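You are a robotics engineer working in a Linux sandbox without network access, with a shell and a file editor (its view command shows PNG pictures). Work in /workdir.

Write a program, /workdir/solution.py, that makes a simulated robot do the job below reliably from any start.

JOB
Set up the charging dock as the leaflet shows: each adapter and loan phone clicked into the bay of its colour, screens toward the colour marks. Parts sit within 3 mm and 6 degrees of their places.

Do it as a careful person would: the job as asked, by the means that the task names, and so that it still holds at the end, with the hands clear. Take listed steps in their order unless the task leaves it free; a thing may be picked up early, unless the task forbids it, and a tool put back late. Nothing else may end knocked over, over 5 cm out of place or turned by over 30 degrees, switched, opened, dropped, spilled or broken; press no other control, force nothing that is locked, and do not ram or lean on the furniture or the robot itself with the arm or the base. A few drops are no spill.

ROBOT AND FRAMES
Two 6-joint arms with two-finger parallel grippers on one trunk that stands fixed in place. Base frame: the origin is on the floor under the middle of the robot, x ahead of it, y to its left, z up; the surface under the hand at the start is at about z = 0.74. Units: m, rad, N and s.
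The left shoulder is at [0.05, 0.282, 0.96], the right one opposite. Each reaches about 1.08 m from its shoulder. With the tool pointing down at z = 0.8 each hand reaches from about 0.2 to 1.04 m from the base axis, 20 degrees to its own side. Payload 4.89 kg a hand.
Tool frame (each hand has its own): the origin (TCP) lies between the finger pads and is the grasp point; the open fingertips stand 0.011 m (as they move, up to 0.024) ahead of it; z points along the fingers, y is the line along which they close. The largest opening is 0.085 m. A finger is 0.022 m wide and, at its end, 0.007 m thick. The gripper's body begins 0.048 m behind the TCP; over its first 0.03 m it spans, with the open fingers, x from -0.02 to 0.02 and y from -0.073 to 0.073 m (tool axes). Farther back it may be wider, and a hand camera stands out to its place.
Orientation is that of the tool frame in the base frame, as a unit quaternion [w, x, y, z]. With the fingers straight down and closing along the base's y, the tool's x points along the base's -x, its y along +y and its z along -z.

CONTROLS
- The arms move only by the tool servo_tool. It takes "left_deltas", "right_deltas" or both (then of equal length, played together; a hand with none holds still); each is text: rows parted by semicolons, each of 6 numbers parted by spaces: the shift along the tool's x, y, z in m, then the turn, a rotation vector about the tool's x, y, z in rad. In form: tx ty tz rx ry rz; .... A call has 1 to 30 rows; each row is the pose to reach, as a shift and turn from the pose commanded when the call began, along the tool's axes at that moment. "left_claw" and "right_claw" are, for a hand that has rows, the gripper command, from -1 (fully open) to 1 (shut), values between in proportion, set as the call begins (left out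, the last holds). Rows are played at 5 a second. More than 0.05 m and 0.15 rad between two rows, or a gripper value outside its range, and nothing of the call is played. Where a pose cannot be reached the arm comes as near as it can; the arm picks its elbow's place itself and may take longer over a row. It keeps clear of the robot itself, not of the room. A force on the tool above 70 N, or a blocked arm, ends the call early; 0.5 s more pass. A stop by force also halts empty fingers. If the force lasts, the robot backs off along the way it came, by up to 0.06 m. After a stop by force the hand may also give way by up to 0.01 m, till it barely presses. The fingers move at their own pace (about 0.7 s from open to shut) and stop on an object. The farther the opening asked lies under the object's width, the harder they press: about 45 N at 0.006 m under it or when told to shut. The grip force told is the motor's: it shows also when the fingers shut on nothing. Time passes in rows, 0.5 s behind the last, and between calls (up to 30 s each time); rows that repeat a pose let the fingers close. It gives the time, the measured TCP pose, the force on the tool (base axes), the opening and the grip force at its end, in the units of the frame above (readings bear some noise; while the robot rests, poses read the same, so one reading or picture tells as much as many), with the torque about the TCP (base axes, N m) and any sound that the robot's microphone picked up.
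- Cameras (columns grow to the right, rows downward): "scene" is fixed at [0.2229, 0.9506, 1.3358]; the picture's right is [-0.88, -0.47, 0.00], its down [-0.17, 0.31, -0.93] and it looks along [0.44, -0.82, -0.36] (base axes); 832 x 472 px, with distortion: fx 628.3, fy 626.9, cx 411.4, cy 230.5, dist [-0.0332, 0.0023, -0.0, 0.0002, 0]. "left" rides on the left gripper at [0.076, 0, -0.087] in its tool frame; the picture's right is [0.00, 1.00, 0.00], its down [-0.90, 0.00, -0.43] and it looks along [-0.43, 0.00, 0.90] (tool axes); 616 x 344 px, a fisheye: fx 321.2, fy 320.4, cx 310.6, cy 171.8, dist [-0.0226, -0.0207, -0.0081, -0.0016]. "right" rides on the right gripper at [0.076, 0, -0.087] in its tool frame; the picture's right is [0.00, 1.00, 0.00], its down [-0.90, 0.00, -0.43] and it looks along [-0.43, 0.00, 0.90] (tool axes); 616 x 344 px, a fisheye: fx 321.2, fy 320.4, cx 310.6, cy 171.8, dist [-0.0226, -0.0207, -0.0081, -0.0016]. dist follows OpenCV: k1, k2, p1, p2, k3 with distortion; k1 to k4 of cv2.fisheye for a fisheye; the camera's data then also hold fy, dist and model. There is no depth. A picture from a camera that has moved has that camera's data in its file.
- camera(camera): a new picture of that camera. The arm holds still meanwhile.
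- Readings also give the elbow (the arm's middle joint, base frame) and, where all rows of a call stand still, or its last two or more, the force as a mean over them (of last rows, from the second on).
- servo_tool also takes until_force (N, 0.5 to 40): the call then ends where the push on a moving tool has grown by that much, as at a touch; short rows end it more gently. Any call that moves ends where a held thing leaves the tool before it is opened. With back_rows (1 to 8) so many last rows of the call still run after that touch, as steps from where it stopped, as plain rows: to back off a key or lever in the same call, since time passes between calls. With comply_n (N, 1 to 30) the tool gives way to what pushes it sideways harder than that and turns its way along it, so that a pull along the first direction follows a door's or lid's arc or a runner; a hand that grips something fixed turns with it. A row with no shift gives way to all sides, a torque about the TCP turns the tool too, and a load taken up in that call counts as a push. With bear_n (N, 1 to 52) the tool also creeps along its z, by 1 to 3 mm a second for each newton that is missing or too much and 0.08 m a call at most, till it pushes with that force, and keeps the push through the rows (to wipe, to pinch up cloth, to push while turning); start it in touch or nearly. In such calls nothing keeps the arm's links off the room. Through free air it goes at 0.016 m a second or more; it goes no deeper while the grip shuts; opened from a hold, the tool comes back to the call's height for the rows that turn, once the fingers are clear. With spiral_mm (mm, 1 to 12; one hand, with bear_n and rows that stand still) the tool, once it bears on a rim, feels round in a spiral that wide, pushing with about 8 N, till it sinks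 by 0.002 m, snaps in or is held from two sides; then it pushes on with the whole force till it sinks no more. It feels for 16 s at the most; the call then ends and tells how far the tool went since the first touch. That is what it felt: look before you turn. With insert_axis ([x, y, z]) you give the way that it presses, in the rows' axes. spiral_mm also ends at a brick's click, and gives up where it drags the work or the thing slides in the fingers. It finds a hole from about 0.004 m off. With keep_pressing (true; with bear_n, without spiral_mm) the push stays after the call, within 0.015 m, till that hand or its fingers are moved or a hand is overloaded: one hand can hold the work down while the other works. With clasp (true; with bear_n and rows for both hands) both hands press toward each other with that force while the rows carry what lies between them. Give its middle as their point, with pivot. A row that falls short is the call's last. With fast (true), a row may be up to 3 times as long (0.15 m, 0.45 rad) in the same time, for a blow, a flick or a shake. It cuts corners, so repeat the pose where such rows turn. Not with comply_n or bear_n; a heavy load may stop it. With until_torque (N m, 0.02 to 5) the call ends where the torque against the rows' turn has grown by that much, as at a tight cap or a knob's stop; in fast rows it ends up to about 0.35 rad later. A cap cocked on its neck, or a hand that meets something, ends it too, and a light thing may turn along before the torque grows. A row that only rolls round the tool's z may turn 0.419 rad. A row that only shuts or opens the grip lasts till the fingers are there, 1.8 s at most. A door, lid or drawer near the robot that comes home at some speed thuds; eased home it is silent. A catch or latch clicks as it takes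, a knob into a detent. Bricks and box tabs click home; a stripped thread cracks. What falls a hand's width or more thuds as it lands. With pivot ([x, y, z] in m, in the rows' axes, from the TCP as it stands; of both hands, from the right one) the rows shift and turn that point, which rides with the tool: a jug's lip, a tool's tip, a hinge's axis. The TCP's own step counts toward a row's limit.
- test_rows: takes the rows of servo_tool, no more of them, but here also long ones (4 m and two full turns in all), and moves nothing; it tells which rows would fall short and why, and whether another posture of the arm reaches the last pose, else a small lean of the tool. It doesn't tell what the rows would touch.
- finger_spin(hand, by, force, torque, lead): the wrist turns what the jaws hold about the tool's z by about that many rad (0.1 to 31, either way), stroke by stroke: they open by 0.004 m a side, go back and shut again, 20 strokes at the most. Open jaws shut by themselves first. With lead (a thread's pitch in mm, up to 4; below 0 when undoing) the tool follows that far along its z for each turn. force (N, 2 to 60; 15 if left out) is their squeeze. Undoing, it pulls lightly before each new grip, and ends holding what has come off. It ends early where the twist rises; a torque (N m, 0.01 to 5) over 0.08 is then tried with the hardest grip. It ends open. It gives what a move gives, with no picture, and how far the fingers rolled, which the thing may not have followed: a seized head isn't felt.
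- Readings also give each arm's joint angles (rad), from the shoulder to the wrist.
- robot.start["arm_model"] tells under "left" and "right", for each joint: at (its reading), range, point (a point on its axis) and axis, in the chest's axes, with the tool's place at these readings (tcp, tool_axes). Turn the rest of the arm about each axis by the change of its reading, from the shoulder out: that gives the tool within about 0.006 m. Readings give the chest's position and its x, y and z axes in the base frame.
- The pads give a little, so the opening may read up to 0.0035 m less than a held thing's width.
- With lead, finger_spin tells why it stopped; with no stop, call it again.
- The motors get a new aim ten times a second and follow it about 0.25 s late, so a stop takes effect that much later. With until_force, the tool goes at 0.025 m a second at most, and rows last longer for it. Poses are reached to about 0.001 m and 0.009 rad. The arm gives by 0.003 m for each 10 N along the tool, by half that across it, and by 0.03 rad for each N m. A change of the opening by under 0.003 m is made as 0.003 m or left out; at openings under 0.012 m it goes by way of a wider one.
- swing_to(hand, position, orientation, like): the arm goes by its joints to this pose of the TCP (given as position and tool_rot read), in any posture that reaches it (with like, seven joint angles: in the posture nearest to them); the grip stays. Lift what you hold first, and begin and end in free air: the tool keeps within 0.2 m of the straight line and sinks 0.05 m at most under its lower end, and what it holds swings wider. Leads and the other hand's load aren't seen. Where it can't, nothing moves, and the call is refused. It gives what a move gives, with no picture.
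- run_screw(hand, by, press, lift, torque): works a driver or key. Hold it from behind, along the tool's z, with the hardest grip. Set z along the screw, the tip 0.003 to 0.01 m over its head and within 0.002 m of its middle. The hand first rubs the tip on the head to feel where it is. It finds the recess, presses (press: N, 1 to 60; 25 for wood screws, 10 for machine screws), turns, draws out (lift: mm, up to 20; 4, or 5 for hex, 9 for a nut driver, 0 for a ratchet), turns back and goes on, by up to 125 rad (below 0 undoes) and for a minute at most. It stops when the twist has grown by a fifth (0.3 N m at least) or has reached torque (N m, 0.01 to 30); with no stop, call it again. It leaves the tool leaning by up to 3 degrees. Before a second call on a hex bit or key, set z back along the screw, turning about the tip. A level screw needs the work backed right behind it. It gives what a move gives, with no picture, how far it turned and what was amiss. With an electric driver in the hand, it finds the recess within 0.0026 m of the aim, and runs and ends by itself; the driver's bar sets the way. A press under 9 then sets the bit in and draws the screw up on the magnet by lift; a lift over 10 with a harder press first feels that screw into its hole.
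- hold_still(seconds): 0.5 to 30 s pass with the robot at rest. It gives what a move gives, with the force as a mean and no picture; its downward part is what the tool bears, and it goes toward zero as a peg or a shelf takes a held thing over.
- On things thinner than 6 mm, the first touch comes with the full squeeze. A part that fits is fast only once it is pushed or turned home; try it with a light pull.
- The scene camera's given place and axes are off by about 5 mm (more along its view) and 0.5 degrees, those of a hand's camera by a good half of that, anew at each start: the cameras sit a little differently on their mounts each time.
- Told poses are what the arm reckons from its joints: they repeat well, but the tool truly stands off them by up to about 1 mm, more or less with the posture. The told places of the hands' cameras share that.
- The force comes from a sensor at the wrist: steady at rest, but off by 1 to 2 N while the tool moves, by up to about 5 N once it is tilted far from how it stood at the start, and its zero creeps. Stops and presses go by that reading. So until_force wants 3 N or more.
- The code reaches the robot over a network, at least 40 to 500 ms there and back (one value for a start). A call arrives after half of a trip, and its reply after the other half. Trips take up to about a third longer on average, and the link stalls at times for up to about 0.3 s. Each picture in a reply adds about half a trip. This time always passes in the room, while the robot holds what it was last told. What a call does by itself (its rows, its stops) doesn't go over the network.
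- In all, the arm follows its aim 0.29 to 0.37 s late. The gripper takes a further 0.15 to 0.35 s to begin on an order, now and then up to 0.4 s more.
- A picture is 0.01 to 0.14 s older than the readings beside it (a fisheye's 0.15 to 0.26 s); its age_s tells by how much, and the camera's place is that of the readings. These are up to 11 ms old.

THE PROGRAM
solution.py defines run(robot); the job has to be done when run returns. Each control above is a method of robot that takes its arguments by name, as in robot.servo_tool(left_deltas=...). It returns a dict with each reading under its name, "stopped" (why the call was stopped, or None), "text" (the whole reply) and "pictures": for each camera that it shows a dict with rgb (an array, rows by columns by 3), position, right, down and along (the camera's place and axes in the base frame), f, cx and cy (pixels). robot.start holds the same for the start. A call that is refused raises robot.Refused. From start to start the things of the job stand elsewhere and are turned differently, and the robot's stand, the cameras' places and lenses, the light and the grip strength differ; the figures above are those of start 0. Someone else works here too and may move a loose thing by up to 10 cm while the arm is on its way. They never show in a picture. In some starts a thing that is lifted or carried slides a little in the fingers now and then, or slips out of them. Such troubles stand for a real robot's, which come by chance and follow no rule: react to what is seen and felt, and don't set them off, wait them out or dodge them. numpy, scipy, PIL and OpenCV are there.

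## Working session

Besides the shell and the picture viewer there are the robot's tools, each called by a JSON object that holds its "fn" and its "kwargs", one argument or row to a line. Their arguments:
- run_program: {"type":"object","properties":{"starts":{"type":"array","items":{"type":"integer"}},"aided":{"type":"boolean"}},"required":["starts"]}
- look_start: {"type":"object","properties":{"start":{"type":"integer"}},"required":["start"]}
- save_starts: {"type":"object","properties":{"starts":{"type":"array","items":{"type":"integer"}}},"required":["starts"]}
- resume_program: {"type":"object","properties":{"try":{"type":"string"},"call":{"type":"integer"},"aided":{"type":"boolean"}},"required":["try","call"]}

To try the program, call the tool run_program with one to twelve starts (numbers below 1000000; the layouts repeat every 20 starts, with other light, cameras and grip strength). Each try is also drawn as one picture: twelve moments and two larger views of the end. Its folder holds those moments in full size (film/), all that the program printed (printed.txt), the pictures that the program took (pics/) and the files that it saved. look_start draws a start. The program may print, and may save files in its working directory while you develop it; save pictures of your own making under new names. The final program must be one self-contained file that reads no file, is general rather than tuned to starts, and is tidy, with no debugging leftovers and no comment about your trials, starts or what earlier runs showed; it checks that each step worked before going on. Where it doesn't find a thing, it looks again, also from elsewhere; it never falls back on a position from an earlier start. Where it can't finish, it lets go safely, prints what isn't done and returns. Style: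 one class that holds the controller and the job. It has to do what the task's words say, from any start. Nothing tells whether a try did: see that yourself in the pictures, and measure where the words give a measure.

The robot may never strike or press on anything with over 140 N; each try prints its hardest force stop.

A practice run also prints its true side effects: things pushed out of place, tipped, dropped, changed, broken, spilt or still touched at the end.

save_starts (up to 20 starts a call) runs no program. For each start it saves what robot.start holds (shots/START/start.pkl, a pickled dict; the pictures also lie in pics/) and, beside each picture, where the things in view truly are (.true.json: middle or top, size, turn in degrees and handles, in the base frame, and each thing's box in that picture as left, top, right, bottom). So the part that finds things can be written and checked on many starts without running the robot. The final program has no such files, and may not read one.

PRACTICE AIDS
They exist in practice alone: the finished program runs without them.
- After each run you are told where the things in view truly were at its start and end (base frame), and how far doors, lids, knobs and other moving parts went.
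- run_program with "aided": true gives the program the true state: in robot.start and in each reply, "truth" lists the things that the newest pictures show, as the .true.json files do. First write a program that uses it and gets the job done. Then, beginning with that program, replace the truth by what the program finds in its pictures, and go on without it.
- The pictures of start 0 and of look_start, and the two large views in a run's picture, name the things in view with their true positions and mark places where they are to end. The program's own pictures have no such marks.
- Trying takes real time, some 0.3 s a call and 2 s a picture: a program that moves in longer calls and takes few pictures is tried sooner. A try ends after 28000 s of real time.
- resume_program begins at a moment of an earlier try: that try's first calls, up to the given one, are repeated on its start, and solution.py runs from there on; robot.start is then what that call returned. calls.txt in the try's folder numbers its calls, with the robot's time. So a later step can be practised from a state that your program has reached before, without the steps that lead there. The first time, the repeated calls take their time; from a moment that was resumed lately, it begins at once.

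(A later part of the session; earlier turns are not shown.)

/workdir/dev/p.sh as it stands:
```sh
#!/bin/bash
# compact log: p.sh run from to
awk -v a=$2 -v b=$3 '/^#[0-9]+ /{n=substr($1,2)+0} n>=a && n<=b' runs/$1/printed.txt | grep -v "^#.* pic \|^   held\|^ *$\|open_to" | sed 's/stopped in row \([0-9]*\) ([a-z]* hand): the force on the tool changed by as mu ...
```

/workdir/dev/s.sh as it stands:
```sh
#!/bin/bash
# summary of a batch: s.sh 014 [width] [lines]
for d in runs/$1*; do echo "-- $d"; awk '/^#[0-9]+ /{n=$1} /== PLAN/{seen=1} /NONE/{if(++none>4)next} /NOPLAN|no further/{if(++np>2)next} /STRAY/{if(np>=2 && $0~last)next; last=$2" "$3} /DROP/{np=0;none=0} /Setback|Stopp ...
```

```bash
cd /workdir && cat src/c_job.py | sed -n 420,570p; cat dev/hook.py
```

```text
            flip = end_over_end(self.held.kind)
            self.grasp, self.origin = flip @ self.grasp, self.origin @ flip
            raise RuntimeError("the back rest is upside down")

    def inspect_rest(self, place):
        """See the held back rest against the bare bench. Held from behind, it is shown to the other hand first."""
        side = SIDES[self.hand]
        if place[0, 0] < 0:
            self.travel(*[self.dock @ pose(-0.108, -y * side, z, yaw * side * DEG) @ self.grasp
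                          for z in (0.03, 0.08, 0.14) for yaw in (90, 105) for y in (0.04, 0.12)], self.tool)
            self.check_pad(self.look(OTHER[self.hand]))
        self.travel(*[self.dock @ shifted(place, -0.108, -place[1, 3] * k, 0.02) @ self.grasp for k in (0.2, 0.6, 1)],
                    self.tool)
        view = self.look()
        self.check_pad(view)
        self.see_held(view, anew=True)

    def insert(self, goal):
        """Stand the held part in its guide in the dock; where it lands on the rim, try a little aside."""
        part, kind, place = self.held, KINDS[self.held.kind], inv(self.dock) @ goal
        if part.kind == "back rest":
            self.inspect_rest(place)
        self.travel(*[self.dock @ shifted(place, kind.hover[0], 0, kind.hover[1] + z) @ self.grasp for z in (0, 0.02)])
        for x, y in NUDGES:
            for height in (0.006, 0.002):
                view = self.look()
                self.see_held(view)
                aim = self.see_dock(view) @ shifted(place, x * MM, y * MM)
                if not self.move(aim @ pose(z=kind.entry + height) @ self.grasp, 0.004, until_force=6):
                    break
            else:
                if self.move(aim @ pose(z=-0.008) @ self.grasp, 0.0015, until_force=kind.push):
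                    break
                if (inv(aim) @ part.frame)[2, 3] < kind.entry - 0.0025:
                    return
            self.move(shifted(self.tool, z=0.012), 0.004)
        raise RuntimeError(f"the {name_of(part)} did not find its way in")

    def press(self, force):
        self.servo(np.zeros((10, 6)), bear_n=force, insert_axis=[float(value) for value in -self.tool[2, :3]])

    def carry(self, part, hold, goal):
        self.pick(part, hold)
        if self.in_dock(goal):
            self.insert(goal)
            goal = shifted(goal, z=max(0, part.frame[2, 3] - goal[2, 3]))
            if part.kind == "phone" and hold.bite > 9 and self.bay_of(part):
                self.press(28)
        else:
            self.set_down(goal)
        self.release()
        part.frame = goal @ pose(pitch=REST_LEAN * (part.kind == "back rest" and self.in_dock(goal)))

    def finish(self, part, bay):
        """Look at a part that stands in its bay; if it has yet to click, press on its top with the fingertips."""
        hold = min(self.holds(part, part.frame, touches(part.kind)), default=None,
                   key=lambda hold: hold.cost + (hold.hand != self.hand))
        if hold is None:
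            self.lose(part, "is out of reach in its bay")
        self.use(hold.hand)
        self.travel(*[raised(part.frame @ hold.grasp, height) for height in (0.02, LIFT)])
        self.see_part(part, 0.003, FAIR_FIT)
        if self.bay_of(part) != bay:
            self.lose(part, "stands askew in its bay")
        if KINDS[part.kind].clicks:
            self.open_to(0.015)
            self.move(raised(part.frame @ hold.grasp, 0.012))
            self.move(raised(part.frame @ hold.grasp, -0.005), 0.003, until_force=6)
            for force in (28, 38):
                if not self.clicked:
                    self.press(force)
            self.move(raised(self.tool, LIFT), 0.015)
            if not self.clicked:
                self.lose(part, "did not click home")

    def let_go(self):
        """Put back what is held, or else lower it onto what is under it, and clear the hand."""
        if self.held:
            with suppress(RuntimeError):
                self.set_down(self.origin)
        if self.held:
            with suppress(RuntimeError):
                self.move(shifted(self.tool, z=BENCH_Z - self.tool[2, 3]), 0.004, until_force=3)
                self.lose(self.held, "is put down")
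        self.release()

    # ------------------------------------------------------------ the order of work

    def advance(self, kind):
        """Bring one part a move nearer to its bay: strays first, then the nearest in a holder, troublesome ones last."""
        for part in sorted(self.loose(kind), key=lambda part: (
                self.setbacks[name_of(part), part.racked] // 2, part.racked, part.frame[0, 3])):
            self.errand = name_of(part), part.racked
            if not self.seats(part):
                continue
            if not self.bay_of(part) or self.setbacks[self.errand] % 2:
                if move := self.plan(part):
                    self.carry(part, *move)
                elif move := not part.racked and not self.bay_of(part) and self.plan_rescue(part):
                    self.carry(part, *move)
                    self.lose(part, "had to be laid down anew")
                elif not self.bay_of(part):
                    continue
            if bay := self.bay_of(part):
                if not self.clicked:
                    self.finish(part, bay)
                part.frame, part.bay, self.clicked = self.seat(kind, bay), bay, False
            return
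        for part in self.loose(kind):
            self.forget(part)
        self.errand, self.failed_holds = kind, []
        raise RuntimeError(f"no further {kind} is to be seen within reach")

    def work(self):
        """Do the leaflet's steps. A part that is hemmed in gets further turns once others are out of its way."""
        known = False
        for kind in ("adapter", "back rest", *KINDS, *KINDS):
            self.setbacks.clear()
            for _ in range(MOST_MOVES):
                if not self.open_bays(kind) or self.setbacks[self.errand] > MOST_SETBACKS:
                    break
                try:
                    if not known or self.has_changed():
                        self.survey()
                    known = True
                    self.advance(kind)
                except (RuntimeError, self.robot.Refused) as trouble:
                    print(f"Setback: {trouble}.")
                    self.setbacks[self.errand] += 1
                    known = False
                    self.let_go()
        self.park()

    def run(self):
        try:
            self.work()
        except (RuntimeError, self.robot.Refused) as trouble:
            print(f"Stopped: {trouble}.")
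        left = [f"{kind} in the {bay} bay" for kind in KINDS for bay in self.empty_bays(kind)]
        print("Not done: " + ", ".join(left) + "." if left else "The dock is set up.")


def run(robot):
    DockJob(robot).run()


# ================= development hooks (never part of the final file)
import pickle, time, traceback, zlib
np.set_printoptions(precision=2, suppress=True, linewidth=200)
LOG = []
DROPS = __DROPS__
def _v(T): return to_vector(T) * np.repeat([1000, 1 / DEG], 3)
def _centre(kind, frame): return apply(frame, [[-.0025 * (kind == 'back rest'), 0, {'a': .012, 'b': .038, 'p': .062}[kind[0]]]])[0]
def _tag(skip): return [f.name for f in traceback.extract_stack() if f.name not in ('g', '_tag', '<lambda>', '<genexpr>', 'look_at', 'look_round', '_follow') + skip]
def _near(truth, kind, point):
    c = [x for x in truth or [] if x['name'].endswith(kind)]
    return min(c, key=lambda x: norm(x['centre'] - point), default=None)
def _err(truth, part):
    c = _centre(part.kind, part.frame); t = _near(truth, part.kind, c)
    return f"TRUE {((t['centre'] - c) * 1000).round(1)} {t['tilt']}/{np.arccos(np.clip(part.frame[2, 2], -1, 1)) / DEG:.0f}" if t else ''
class _Rob:
    def __init__(s, r): s.r = r; s.start = r.start; s.Refused = r.Refused; s.n = 0; s.job = None; s.truth = None
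    def camera(s, camera):
        rep = s.r.camera(camera=camera); s.n += 1; j = s.job; s.truth = rep.get('truth')
        p = dict(rep['pictures'][camera]); p.pop('rgb')
        tag = _tag(('camera', 'look'))[-2:]
        LOG.append(dict(n=s.n, tag=tag, hand=camera, pic=p, tool=j.pose_of(camera), gap=j.state[camera + '_finger_gap'], mount=j.mounts.get(camera, np.eye(4)), dock=j.dock, bays=j.bays,
                        holders=list(j.holders), leaflets=list(j.leaflets), parts=[dict(vars(q)) for q in j.parts],
                        held=[i for i, q in enumerate(j.parts) if q is j.held], grasp=j.grasp, truth=rep.get('truth'), tint=np.median(np.vstack([j.whites[camera], white_samples(rep['pictures'][camera])]), 0)))
        print(f'#{s.n} pic {camera} {tag}')
        return rep
    def servo_tool(s, **k):
        rep = s.r.servo_tool(**k); s.n += 1; j = s.job; h = j.hand; err = ''
        extra = [l[:150] for l in rep['text'].split('\n') if not l.startswith(('left_', 'right_', 'chest', 'clock', 'left joints', 'right joints', 'stopped in'))]
        if j.held:
            j.state.update(rep); err = _err(rep.get('truth'), new_part(j.held.kind, None, j.tool @ inv(j.grasp)))
        print(f"#{s.n} {_tag(('servo', 'follow', 'move', 'servo_tool'))[-1]} {h[0]}", {a: b for a, b in k.items() if 'deltas' not in a and 'axis' not in a} or '', rep[h + '_position'], rep[h + '_force'], rep[h + '_finger_gap'], (rep['stopped'] or '')[:75], extra or '', err)
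        return rep
_fit = fit_edges
def fit_edges(views, frame, *a, **k):
    r = _fit(views, frame, *a, **k); _fit.last = (getattr(_fit, 'last', [0, 0])[1], r[1]); return r
_stray = find_stray
def find_stray(views, part, spot, *a):
    r = _stray(views, part, spot, *a)
    if r is not None: match(views, part, r, a[0], GRIPPED)
    r = r; LOG[-1]['stray'] = (len(views), part.kind, part.colour, spot, r)
    t = _near([x for e in LOG[-len(views):] for x in e['truth'] or []], part.kind, spot)
    print('   STRAY', name_of(part), 'views', len(views), 'spot', (apply(inv(LOG[-1]['dock']), [spot])[0] * 1000).round(), 'q %.2f' % _fit.last[1],
          t and (t['centre'], t['yaw'], t['tilt']), 'NONE' if r is None else f"x {r[:3, 0]} z {r[:3, 2]} " + _err([t] if t else [], new_part(part.kind, None, r)))
    return r
def _pre(name, pre, post):
    f = getattr(DockJob, name)
    def g(self, *a, **k):
        c = pre(self, *a, **k)
        r = f(self, *a, **k); post(self, c, r, *a, **k); return r
    setattr(DockJob, name, g)
_pre('see_part', lambda s, p, *a, **k: p.frame, lambda s, c, r, p, *a, **k: print('   see_part', name_of(p), _v(inv(c) @ p.frame).round(1), 'q %.2f' % _fit.last[1], _err(s.robot.truth, p)))
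_pre('lose', lambda s, p, why: print('   LOSE', name_of(p), why, 'q %.2f' % _fit.last[1], _err(s.robot.truth, p)), None)
_pre('see_held', lambda s, *a, **k: s.held.frame, lambda s, c, r, *a, **k: print('   see_held', name_of(s.held), _v(inv(c) @ s.held.frame).round(1), np.array(_fit.last)))
_pre('check_pad', lambda s, v: print('   pad_shade %.2f' % pad_shade([v], s.held.frame, s.obstacles(s.held))), lambda *a: 0)
_pre('see_dock', lambda s, *a: 0, lambda s, c, r, *a: print('   see_dock', _v(inv(s.dock) @ r).round(1), '%.2f' % _fit.last[1]))
_pre('calibrate', lambda s, v: 0, lambda s, c, r, v: print('   mount', _v(s.mounts[s.hand]), _v(s.dock)))
_pre('has_changed', lambda s: 0, lambda s, c, r: r and print('CHANGED'))
_pre('take_stock', lambda s, v: 0, lambda s, c, r, v: print('   stock', len(s.holders), len(s.leaflets), 'missing', [name_of(p) for p in s.missing()]))
def _planned(s, c, r, p):
    if not r: return print('== NOPLAN', name_of(p), '%.1fs' % (time.process_time() - c))
    h, goal = r
    print('== PLAN', name_of(p), h.hand, 'w %.0f gap %.0f bite %.1f cost %.2f tilts %.0f %.0f' % (h.width / MM, h.gap / MM, h.bite, h.cost, tilt_of(p.frame @ h.grasp) / DEG, tilt_of(goal @ h.grasp) / DEG),
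          '' if s.bay_of(new_part(p.kind, p.colour, goal)) else f'VIA {_v(inv(s.dock) @ goal).round()}', '%.1fs' % (time.process_time() - c))
_pre('plan_rescue', lambda s, *a: time.process_time(), _planned)
_pre('plan', lambda s, *a: time.process_time(), _planned)
_travel = DockJob.travel
def travel(self, *goals):
    p = self.held
    if p and self.robot.drops.get(p.kind) and not hasattr(p, 'tried') and abs(self.origin[2, 2]) > .99 and self.grasp[2, 2] < -.7 and not self.in_dock(self.origin):
        p.tried = True
        if self.robot.drops[p.kind].pop(0):
            legs = next(filter(None, map(self.route, goals))); path = np.vstack(legs); k = int(self.robot.rng.uniform(.15, .9) * len(path))
            if k: self.follow(list(path[:k]))
            print('DROP', name_of(p), (inv(self.dock) @ p.frame)[:3, 3] * 1000)
            self.held = None
            self.follow(list(path[k:k + 4]), claw=max(-1, 1 - 2 * (self.gap + .02) / WIDEST))
            self.servo(np.zeros((3, 6)))
            self.lose(p, 'slipped out of the fingers')
    _travel(self, *goals)
DockJob.travel = travel
def run(robot):
    t0 = time.time(); r = _Rob(robot); j = DockJob(r); r.job = j
    r.rng = np.random.default_rng(zlib.crc32(b''.join(np.asarray(p['rgb']).tobytes() for p in robot.start.get('pictures', {}).values())))
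    r.drops = {k: list(r.rng.permutation(4) < n) for k, n in DROPS.items()}
    if robot.start['clock'] > 1:
        import base64
        e = min(pickle.loads(base64.b64decode(__STATES__)), key=lambda e: stride(e['tool'], j.pose_of(e['hand'])))
        e.pop('tool'); e['parts'] = [SimpleNamespace(**p) for p in e['parts']]; vars(j).update(e); r.drops = {}
    try:
        j.run()
    except Exception:
        print(traceback.format_exc())
    pickle.dump(LOG, open('log.pkl', 'wb'))
    print(' ' * 2500 + '\n' + 'END', j.state['clock'], 'wall %.0f cpu %.0f' % (time.time() - t0, time.process_time()), {k: j.empty_bays(k) for k in KINDS if j.empty_bays(k)})
```

```bash
cd /workdir && dev/s.sh 021_start0 150 50; dev/s.sh 021_start2 150 50
```

```text
-- runs/021_start0
#77 DROP green adapter [-72.44 -52.23 31.62]
#106 STRAY green adapter 3 spot [-46 -28 -1] q 0.80 ([0.792, -0.077, 0.752], -111.0, 0) x [0.93 -0.35 -0] z [0 0 1] TRUE [-0.1 0.6 1.3] 0/0
#174 DROP green adapter [-1.89 -36.19 32.54]
#204 STRAY green adapter 3 spot [6 -32 15] q 0.80 ([0.844, -0.087, 0.766], -102.0, 0) x [-0.98 0.2 0] z [0 0 1] TRUE [0.6 0.7 0.1] 0/0
#204 PLAN white adapter right w 26 gap 38 bite 5.0 cost 7.16 tilts 15 15 VIA [-75 -0 -14 -0 0 0] 1.8s
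#250 CHANGED
#297 CHANGED
#327 DROP back rest [-77.94 -82.86 34.56]
#362 STRAY back rest 6 spot [-94 -56 -9] q 0.82 ([0.745, -0.107, 0.745], -102.0, 90) x [-0 -0 1] z [0.98 -0.22 0] TRUE [-0.9 -0.1 1.4] 90/90
#362 PLAN back rest right w 48 gap 60 bite 7.5 cost 4.83 tilts 0 0 VIA [-69 22 -7 27 -87 28] 3.4s
#381 PLAN back rest left w 48 gap 60 bite 5.0 cost 7.11 tilts 45 45 VIA [38 132 0 0 -0 180] 1.5s
#432 the back rest is not where it was.
#468 STRAY back rest 6 spot [54 128 40] q 0.72 ([0.88, 0.081, 0.801], 90.0, 172) x [-0.99 -0 0.16] z [-0.16 0 -0.99] TRUE [-4.7 -0.2 1] 172/171
#468 PLAN back rest left w 48 gap 60 bite 5.4 cost 6.63 tilts 51 30 VIA [-69 22 -7 27 -87 28] 2.6s
#489 PLAN back rest left w 48 gap 60 bite 5.0 cost 7.11 tilts 45 45 VIA [38 132 0 0 -0 180] 1.1s
#500 REAL SLIP
#532 STRAY back rest 6 spot [-62 -20 -9] q 0.78 ([0.777, -0.071, 0.745], 167.0, 90) x [-0 -0 -1] z [-0.22 -0.97 0] TRUE [-0.1 0 0.9] 90/90
#557 CHANGED
#587 DROP back rest [-22.01 -146.16 37.38]
#623 STRAY back rest 6 spot [-54 -120 -9] q 0.81 ([0.784, -0.168, 0.745], 7.0, 90) x [-0.01 -0 1] z [0.13 -0.99 -0] TRUE [-0.2 -0.1 1.6] 90/90
#623 PLAN back rest right w 48 gap 54 bite 1.9 cost 12.84 tilts 45 45 VIA [38 132 0 0 -0 180] 1.3s
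#665 PLAN back rest right w 48 gap 60 bite 1.9 cost 11.65 tilts 45 45 1.4s
#680 there is no free way for the right hand.
#682 REAL SLIP
#715 STRAY back rest 6 spot [-66 148 -9] q 0.74 ([0.772, 0.098, 0.745], 139.0, 90) x [-0 -0 1] z [0.66 0.75 0] TRUE [-0.5 0.3 0.6] 90/90
#715 PLAN back rest left w 48 gap 60 bite 7.5 cost 4.49 tilts 0 0 VIA [-69 22 -7 27 -87 28] 4.4s
#736 PLAN back rest left w 48 gap 60 bite 5.0 cost 7.11 tilts 45 45 VIA [38 132 0 0 -0 180] 1.7s
#752 there is no free way for the left hand.
#791 STRAY back rest 6 spot [-102 -0 -9] q 0.79 ([0.738, -0.049, 0.745], -55.0, 90) x [-0 -0 1] z [-0.82 -0.57 -0] TRUE [0.5 0.8 0.9] 90/90
#803 REAL SLIP
#835 STRAY back rest 6 spot [-78 116 -9] q 0.69 ([0.756, 0.065, 0.745], -69.0, 90) x [-0 -0 -1] z [0.94 0.35 -0] TRUE [-0.7 -0.4 0.7] 90/90
#835 PLAN back rest left w 48 gap 60 bite 2.8 cost 7.22 tilts 0 0 VIA [-69 142 -12 107 34 -107] 3.5s
#857 PLAN back rest left w 48 gap 60 bite 5.0 cost 7.32 tilts 45 45 VIA [38 132 0 0 -0 180] 1.3s
#869 REAL SLIP
#901 STRAY back rest 6 spot [-90 -12 -9] q 0.82 ([0.749, -0.062, 0.745], -20.0, 90) x [-0 0 1] z [-0.35 -0.94 -0] TRUE [-0.4 -0.3 1.7] 90/90
#901 PLAN back rest right w 48 gap 60 bite 5.0 cost 7.60 tilts 45 45 VIA [38 132 0 0 -0 180] 1.8s
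#918 there is no free way for the right hand.
#958 STRAY back rest 6 spot [-90 -12 -9] q 0.81 ([0.749, -0.062, 0.745], -20.0, 90) x [-0 -0 1] z [-0.35 -0.94 -0] TRUE [-0.5 -0.2 1.5] 90/90
#958 PLAN back rest right w 48 gap 60 bite 5.0 cost 7.49 tilts 45 45 VIA [38 132 0 0 -0 180] 1.7s
#974 there is no free way for the right hand.
#1014 STRAY back rest 6 spot [-86 -8 -9] q 0.82 ([0.749, -0.062, 0.745], -20.0, 90) x [-0 -0 1] z [-0.35 -0.94 -0] TRUE [-0.7 0.5 1.6] 90/90
#1014 PLAN back rest right w 48 gap 60 bite 5.0 cost 7.60 tilts 45 45 VIA [38 132 0 0 -0 180] 1.6s
#1031 there is no free way for the right hand.
#1071 STRAY back rest 6 spot [-90 -16 -9] q 0.81 ([0.75, -0.062, 0.745], -20.0, 90) x [0 0 1] z [-0.34 -0.94 0] TRUE [0 0.4 1.6] 90/90
#1071 PLAN back rest right w 48 gap 60 bite 5.0 cost 7.51 tilts 45 45 VIA [38 132 0 0 -0 180] 1.7s
#1082 REAL SLIP
#1114 STRAY back rest 6 spot [-86 12 -9] q 0.64 ([0.751, -0.041, 0.745], -27.0, 90) x [-0 -0 1] z [-0.45 -0.89 -0] TRUE [-0.6 0.3 0.6] 90/90
#1114 PLAN back rest left w 48 gap 60 bite 5.0 cost 7.09 tilts 45 45 VIA [38 132 0 0 -0 180] 1.7s
#1132 there is no free way for the left hand.
#1171 STRAY back rest 6 spot [-86 12 -9] q 0.82 ([0.752, -0.042, 0.745], -27.0, 90) x [-0 0 1] z [-0.45 -0.89 -0] TRUE [0.2 -0.6 1.5] 90/90
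-- runs/021_start2
#102 REAL SLIP
#128 STRAY white adapter 3 spot [-10 -76 15] q 0.87 ([0.732, -0.024, 0.766], -139.0, 0) x [-0.66 0.75 0] z [-0 -0 1] TRUE [0.4 0.6 0.1] 0/0
#140 DROP green adapter [-3.66 -40.01 61.38]
#168 STRAY green adapter 3 spot [6 -32 15] q 0.87 ([0.736, 0.01, 0.766], -130.0, 0) x [-0.76 0.65 -0] z [-0 0 1] TRUE [0.2 0.2 0.1] 0/0
#178 DROP white adapter [16 -108.58 37.41]
#206 STRAY white adapter 3 spot [-14 -56 15] q 0.84 ([0.728, -0.008, 0.766], 164.0, 0) x [-0.28 -0.96 0] z [0 0 1] TRUE [0.9 0.3 0.1] 0/0
#206 PLAN green adapter left w 10 gap 22 bite 7.3 cost 5.68 tilts 0 0 VIA [-75 0 -14 -0 0 0] 2.2s
#334 DROP back rest [-101.59 -239.44 62.66]
#370 STRAY back rest 6 spot [-146 -248 -9] q 0.89 ([0.592, -0.198, 0.746], 74.0, 82) x [-0.12 0.1 0.99] z [-0.95 0.27 -0.14] TRUE [-0.7 0 0.3] 82/98
#370 PLAN back rest left w 48 gap 60 bite 1.9 cost 11.63 tilts 53 45 VIA [38 132 0 -0 0 180] 1.3s
#386 the back rest is upside down.
#426 STRAY back rest 6 spot [-142 -248 -1] q 0.87 ([0.592, -0.198, 0.746], 73.0, 82) x [-0.12 0.1 0.99] z [-0.95 0.28 -0.14] TRUE [-0.7 0.1 0.3] 82/98
#426 PLAN back rest left w 48 gap 60 bite 5.0 cost 8.63 tilts 53 45 VIA [38 132 0 -0 0 180] 1.2s
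#441 the back rest is upside down.
#481 STRAY back rest 6 spot [-142 -248 -1] q 0.88 ([0.592, -0.198, 0.746], 74.0, 82) x [-0.12 0.1 0.99] z [-0.95 0.27 -0.14] TRUE [-0.4 0.4 0.2] 82/98
#492 DROP back rest [-60.95 -83.08 25.92]
#526 STRAY back rest 6 spot [-102 -84 -9] q 0.74 ([0.635, -0.036, 0.745], -35.0, 90) x [-0.01 -0 1] z [-0.57 -0.82 -0.01] TRUE [0.5 0.3 1.5] 90/90
#526 PLAN back rest left w 48 gap 60 bite 5.0 cost 8.60 tilts 53 45 VIA [38 132 0 -0 0 180] 1.0s
#541 the back rest is upside down.
#581 STRAY back rest 6 spot [-142 -248 -1] q 0.89 ([0.593, -0.198, 0.746], 74.0, 82) x [-0.12 0.1 0.99] z [0.95 -0.26 0.15] TRUE [0.4 -0.2 0.5] 82/82
#581 PLAN back rest right w 48 gap 60 bite 1.9 cost 11.13 tilts 37 45 VIA [38 132 0 -0 0 180] 1.4s
#592 REAL SLIP
#625 STRAY back rest 6 spot [-150 -248 -1] q 0.83 ([0.579, -0.198, 0.746], 73.0, 82) x [-0.13 0.09 0.99] z [-0.95 0.28 -0.15] TRUE [-0 0.8 0.5] 82/99
#677 PLAN back rest right w 48 gap 60 bite 5.2 cost 7.43 tilts 54 45 VIA [38 132 0 -0 0 180] 1.3s
#691 the back rest is upside down.
#732 STRAY back rest 6 spot [-158 -248 -9] q 0.84 ([0.581, -0.199, 0.746], 74.0, 82) x [-0.13 0.09 0.99] z [-0.95 0.26 -0.15] TRUE [0.2 -0.3 0.5] 82/9
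#732 PLAN back rest right w 48 gap 60 bite 5.2 cost 7.44 tilts 54 45 VIA [38 132 0 -0 0 180] 1.6s
#747 the back rest is upside down.
#788 STRAY back rest 6 spot [-154 -248 -9] q 0.83 ([0.581, -0.198, 0.746], 74.0, 82) x [-0.13 0.09 0.99] z [-0.95 0.26 -0.15] TRUE [-0.2 0.3 0.4] 82/9
#788 PLAN back rest right w 48 gap 60 bite 5.2 cost 7.92 tilts 54 45 VIA [38 132 0 -0 0 180] 1.3s
#803 the back rest is upside down.
#844 STRAY back rest 6 spot [-154 -248 -9] q 0.84 ([0.581, -0.198, 0.746], 74.0, 82) x [-0.13 0.08 0.99] z [-0.95 0.26 -0.15] TRUE [0.1 -0.1 0.7] 82/9
#844 PLAN back rest right w 48 gap 60 bite 5.2 cost 7.44 tilts 54 45 VIA [38 132 0 -0 0 180] 1.2s
#860 the back rest is upside down.
#901 STRAY back rest 6 spot [-154 -248 -9] q 0.85 ([0.58, -0.198, 0.746], 75.0, 81) x [-0.14 0.07 0.99] z [0.96 -0.24 0.15] TRUE [-0.2 -0.3 0.7] 81/81
#901 PLAN back rest right w 48 gap 60 bite 1.9 cost 10.37 tilts 36 45 VIA [38 132 0 -0 0 180] 1.7s
#967 PLAN back rest left w 48 gap 60 bite 5.0 cost 7.54 tilts 45 45 VIA [38 132 0 -0 0 180] 2.0s
#985 there is no free way for the left hand.
#1026 STRAY back rest 6 spot [-102 -84 -9] q 0.75 ([0.634, -0.036, 0.745], -34.0, 90) x [0 -0 1] z [-0.56 -0.83 0] TRUE [-0 -0.4 0.7] 90/90
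#1026 PLAN back rest left w 48 gap 60 bite 5.0 cost 7.07 tilts 45 45 VIA [38 132 0 -0 0 180] 1.8s
#1044 there is no free way for the left hand.
#1084 STRAY back rest 6 spot [-102 -84 -9] q 0.77 ([0.635, -0.036, 0.745], -34.0, 90) x [0 -0 1] z [-0.56 -0.83 -0] TRUE [0.7 0.4 0.8] 90/90
#1084 PLAN back rest left w 48 gap 60 bite 5.3 cost 7.68 tilts 60 30 VIA [38 132 0 -0 0 180] 1.8s
#1100 there is no free way for the left hand.
#1140 STRAY back rest 6 spot [-102 -84 -9] q 0.73 ([0.634, -0.038, 0.745], -34.0, 90) x [0 0 1] z [-0.56 -0.83 0] TRUE [-0.2 -0.6 0.8] 90/90
#1140 PLAN back rest left w 48 gap 60 bite 5.0 cost 7.09 tilts 45 45 VIA [38 132 0 -0 0 180] 1.8s
#1158 there is no free way for the left hand.
#1197 STRAY back rest 6 spot [-102 -88 -9] q 0.73 ([0.634, -0.038, 0.745], -34.0, 90) x [0 0 1] z [-0.56 -0.83 0] TRUE [-0 0.1 0.7] 90/90
#1243 PLAN back rest left w 48 gap 60 bite 5.0 cost 7.06 tilts 45 45 VIA [38 132 0 -0 0 180] 1.9s
#1260 there is no free way for the left hand.
```

```bash
cd /workdir && dev/p.sh 021_start0 362 432 | cut -c1-170 | head -90
```

```text
   STRAY back rest views 6 spot [-94. -56.  -9.] q 0.82 ([0.745, -0.107, 0.745], -102.0, 90) x [-0. -0.  1.] z [ 0.98 -0.22  0.  ] TRUE [-0.9 -0.1  1.4] 90/90
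== PLAN back rest right w 48 gap 60 bite 7.5 cost 4.83 tilts 0 0 VIA [-69.  22.  -7.  27. -87.  28.] 3.4s
#364 travel r  [0.741, -0.1027, 0.8042] [-0.5, -0.2, -0.3] 0.0605   
#365 travel r  [0.746, -0.1069, 0.8068] [-0.1, -0.2, 0.4] 0.0605   
   see_part back rest [ 0.  -0.2 -0.2  0.1 -0.   0. ] q 0.78 TRUE [-0.8 -0.4  1.4] 90/90
#367 pick r  [0.7456, -0.1074, 0.7969] [-0.2, -0.2, 0.1] 0.0605   
#368 pick r {'uf': 5} [0.7451, -0.1063, 0.7616] [-0.1, -0.1, 0.5] 0.0605   
   see_part back rest [ 0.   0.2  0.5 -0.4 -0.  -0. ] q 0.84 TRUE [-1.2  0.1  1.4] 90/90
#370 pick r  [0.7466, -0.1072, 0.7616] [-0.7, -0.1, -0.1] 0.0605   
#371 pick r {'right_claw': 1.0} [0.7466, -0.1072, 0.7619] [-0.4, -0.1, 0.0] 0.0479   
#372 pick r {'uf': 15} [0.7465, -0.1073, 0.8071] [-0.3, 0.1, -0.3] 0.0479   TRUE [-1.1  0.   1.2] 90/90
   see_held back rest [ 0.   0.  -0.2 -0.1 -0.  -0. ] [0.76 0.83]
#374 travel r  [0.739, -0.0512, 0.8067] [-0.4, -0.5, -0.2] 0.0479   TRUE [0.4 0.8 1.6] 89/90
   see_held back rest [ 0.  -0.1 -0.2  0.1 -0.   0. ] [0.81 0.87]
#376 set_down r {'uf': 5} [0.7389, -0.0503, 0.7673] [-0.2, -0.4, -0.4] 0.0479   TRUE [ 0.3 -0.1  1. ] 89/90
#377 set_down r {'uf': 3} [0.7391, -0.0503, 0.7619] [0.0, 0.1, 1.0] 0.0479 STOP9TRUE [ 0.1 -0.1  1.4] 89/90
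#379 release r  [0.7387, -0.0505, 0.8068] [-0.5, -0.5, -0.4] 0.0565   
#380 travel r  [0.724, -0.0902, 1.0522] [-0.2, -0.1, -0.4] 0.0565   
== PLAN back rest left w 48 gap 60 bite 5.0 cost 7.11 tilts 45 45 VIA [ 38. 132.   0.   0.  -0. 180.] 1.5s
#382 travel r  [0.4193, -0.3799, 1.0607] [-0.3, -0.3, 0.1] 0.0565   
#384 travel l  [0.7272, -0.0589, 0.8093] [1.9, 0.2, 2.2] 0.0601   
   see_part back rest [-0.  -0.3  0.1 -0.3  0.   0. ] q 0.81 TRUE [0.5 0.3 0.5] 90/90
#386 pick l  [0.7271, -0.0595, 0.7998] [2.1, 0.2, 2.1] 0.0601   
#387 pick l {'uf': 5} [0.7268, -0.0584, 0.7639] [2.2, 0.0, 2.2] 0.0601   
   see_part back rest [-0.   0.  -0.6  0.5  0.  -0. ] q 0.84 TRUE [-0.1  0.1  0.6] 90/90
#389 pick l  [0.7281, -0.0589, 0.764] [2.0, -0.4, 2.2] 0.0601   
#390 pick l {'left_claw': 1.0} [0.7281, -0.0589, 0.7641] [1.9, -0.1, 2.1] 0.0479   
#391 pick l {'uf': 15} [0.7285, -0.0586, 0.8094] [2.2, 0.2, 1.2] 0.0479   TRUE [ 0.4 -0.   0.3] 90/90
   see_held back rest [-0.  -0.1  0.  -0.1 -0.   0. ] [0.75 0.73]
#393 travel l  [0.7243, -0.0558, 0.8899] [1.9, 0.1, 1.4] 0.0479   TRUE [0.6 0.2 0.8] 90/90
#394 travel l  [0.7293, -0.0723, 0.8754] [0.3, -0.4, -1.6] 0.0479   TRUE [-0.3 -0.  -0.6] 180/0
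#395 travel l  [0.7312, -0.0735, 0.8362] [0.5, -0.2, -1.1] 0.0479   TRUE [-0.1  0.2 -0.4] 180/0
   pad_shade 1.00
#397 travel l  [0.7246, -0.0718, 0.9121] [0.2, -0.5, -1.6] 0.0479   TRUE [-0.5  0.5 -0.3] 180/0
#398 travel l  [0.7533, 0.0554, 0.8278] [1.6, -0.4, 1.5] 0.0479   TRUE [-0.9  0.6  0.1] 180/1
   pad_shade 1.00
   see_held back rest [ 1.2 -0.1 -0.6 -0.1 -0.2  0. ] [0.81 0.81]
#400 travel l  [0.8605, 0.0818, 0.886] [1.4, -0.1, 0.8] 0.0479   TRUE [0.9 0.4 0.4] 180/0
#401 travel l  [0.8622, 0.0812, 0.8474] [1.7, -0.2, 1.6] 0.0479   TRUE [ 0.1 -0.3 -0. ] 180/0
   see_held back rest [-0.2  0.2 -0.  -0.   0.  -0. ] [0.8  0.84]
   see_dock [-0.7  0.4 -0.2  0.  -0.   0.1] 1.00
#403 insert l {'uf': 6} [0.8598, 0.0821, 0.827] [2.0, -0.3, 1.6] 0.0479   TRUE [0.3 0.2 0.4] 180/0
   see_held back rest [ 0.1  0.1 -0.  -0.  -0.  -0. ] [0.76 0.76]
   see_dock [-0.9  0.4 -0.4  0.  -0.   0.1] 0.99
#405 insert l {'uf': 6} [0.8604, 0.0827, 0.8221] [1.5, -0.4, 1.3] 0.0479   TRUE [-0.1  0.8  0.5] 180/0
#406 insert l {'uf': 8} [0.8604, 0.0819, 0.8167] [2.0, -0.5, 2.6] 0.0479 STOP9  TRUE [-0.1  0.6 -0.2] 180/0
#408 release l  [0.8614, 0.0822, 0.8613] [2.1, -0.1, 1.6] 0.0569   
#409 travel l  [0.721, -0.011, 1.0513] [0.8, 0.5, 0.0] 0.0569   
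== PLAN back rest left w 48 gap 60 bite 10.8 cost 1.19 tilts 1 0  0.0s
#412 travel l  [0.8787, 0.0815, 0.8789] [0.5, 0.2, 0.2] 0.0598   
#413 pick l  [0.8787, 0.0812, 0.8679] [0.9, 0.4, 0.5] 0.0598   
#414 pick l {'uf': 5} [0.8792, 0.0816, 0.8341] [0.8, 0.3, 0.6] 0.0598   
#415 pick l  [0.8783, 0.081, 0.833] [0.3, 0.2, 0.5] 0.0598   
#416 pick l {'left_claw': 1.0} [0.8784, 0.0811, 0.8332] [0.7, 0.4, 0.9] 0.0479   
#417 pick l {'uf': 15} [0.8786, 0.0812, 0.8782] [0.5, 0.2, -0.9] 0.0479   TRUE [-6.  -0.4 -0.1] 172/1
   see_held back rest [ 0.1  0.3 -0.   0.  -0.  -0. ] [0.22 0.42]
#419 travel l  [0.7998, 0.0572, 0.8515] [0.8, 0.3, 0.1] 0.0479   TRUE [ 4.4 -4.2  0.5] 171/0
#420 travel l  [0.7703, 0.055, 0.8444] [1.1, 0.0, -0.4] 0.0479   TRUE [ 6.6 -0.3 -0.4] 171/0
   pad_shade 0.77
   see_held back rest [ 0.1  0.4  0.   0.  -0.   0. ] [0.22 0.48]
#422 travel l  [0.8679, 0.0836, 0.9108] [0.5, 0.0, -0.4] 0.0479   TRUE [ 5.8 -0.4  0.2] 171/0
#423 travel l  [0.8778, 0.0808, 0.8639] [0.7, 0.3, 0.2] 0.0479   TRUE [ 5.8 -0.3  0.1] 171/0
   see_held back rest [ 0.3  0.1  0.   0.  -0.  -0. ] [0.21 0.44]
   see_dock [-0.3  0.1  0.3  0.  -0.   0. ] 1.00
#425 insert l {'uf': 6} [0.8776, 0.081, 0.8437] [0.5, -0.1, 0.3] 0.0479   TRUE [ 5.9 -1.   0.3] 171/0
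   see_held back rest [ 0.4 -0.   0.  -0.  -0.  -0. ] [0.28 0.39]
   see_dock [-0.5  0.1  0.4  0.  -0.   0. ] 1.00
#427 insert l {'uf': 6} [0.8765, 0.0804, 0.8405] [0.5, 0.2, 0.1] 0.0479   TRUE [ 5.5 -0.3  0.5] 171/0
#428 insert l {'uf': 8} [0.8772, 0.0812, 0.8319] [1.4, 0.7, 1.1] 0.0479 STOP10TRUE [ 5.8 -1.   1.1] 170/0
#430 release l  [0.8766, 0.0808, 0.8768] [1.1, 0.7, -0.3] 0.0569   
#431 travel l  [0.8759, 0.0817, 0.882] [0.4, 0.3, 0.4] 0.0569   
   LOSE back rest is not where it was q 0.27 TRUE [ 5.3 -0.5  1.2] 172/1
Setback: the back rest is not where it was.
```

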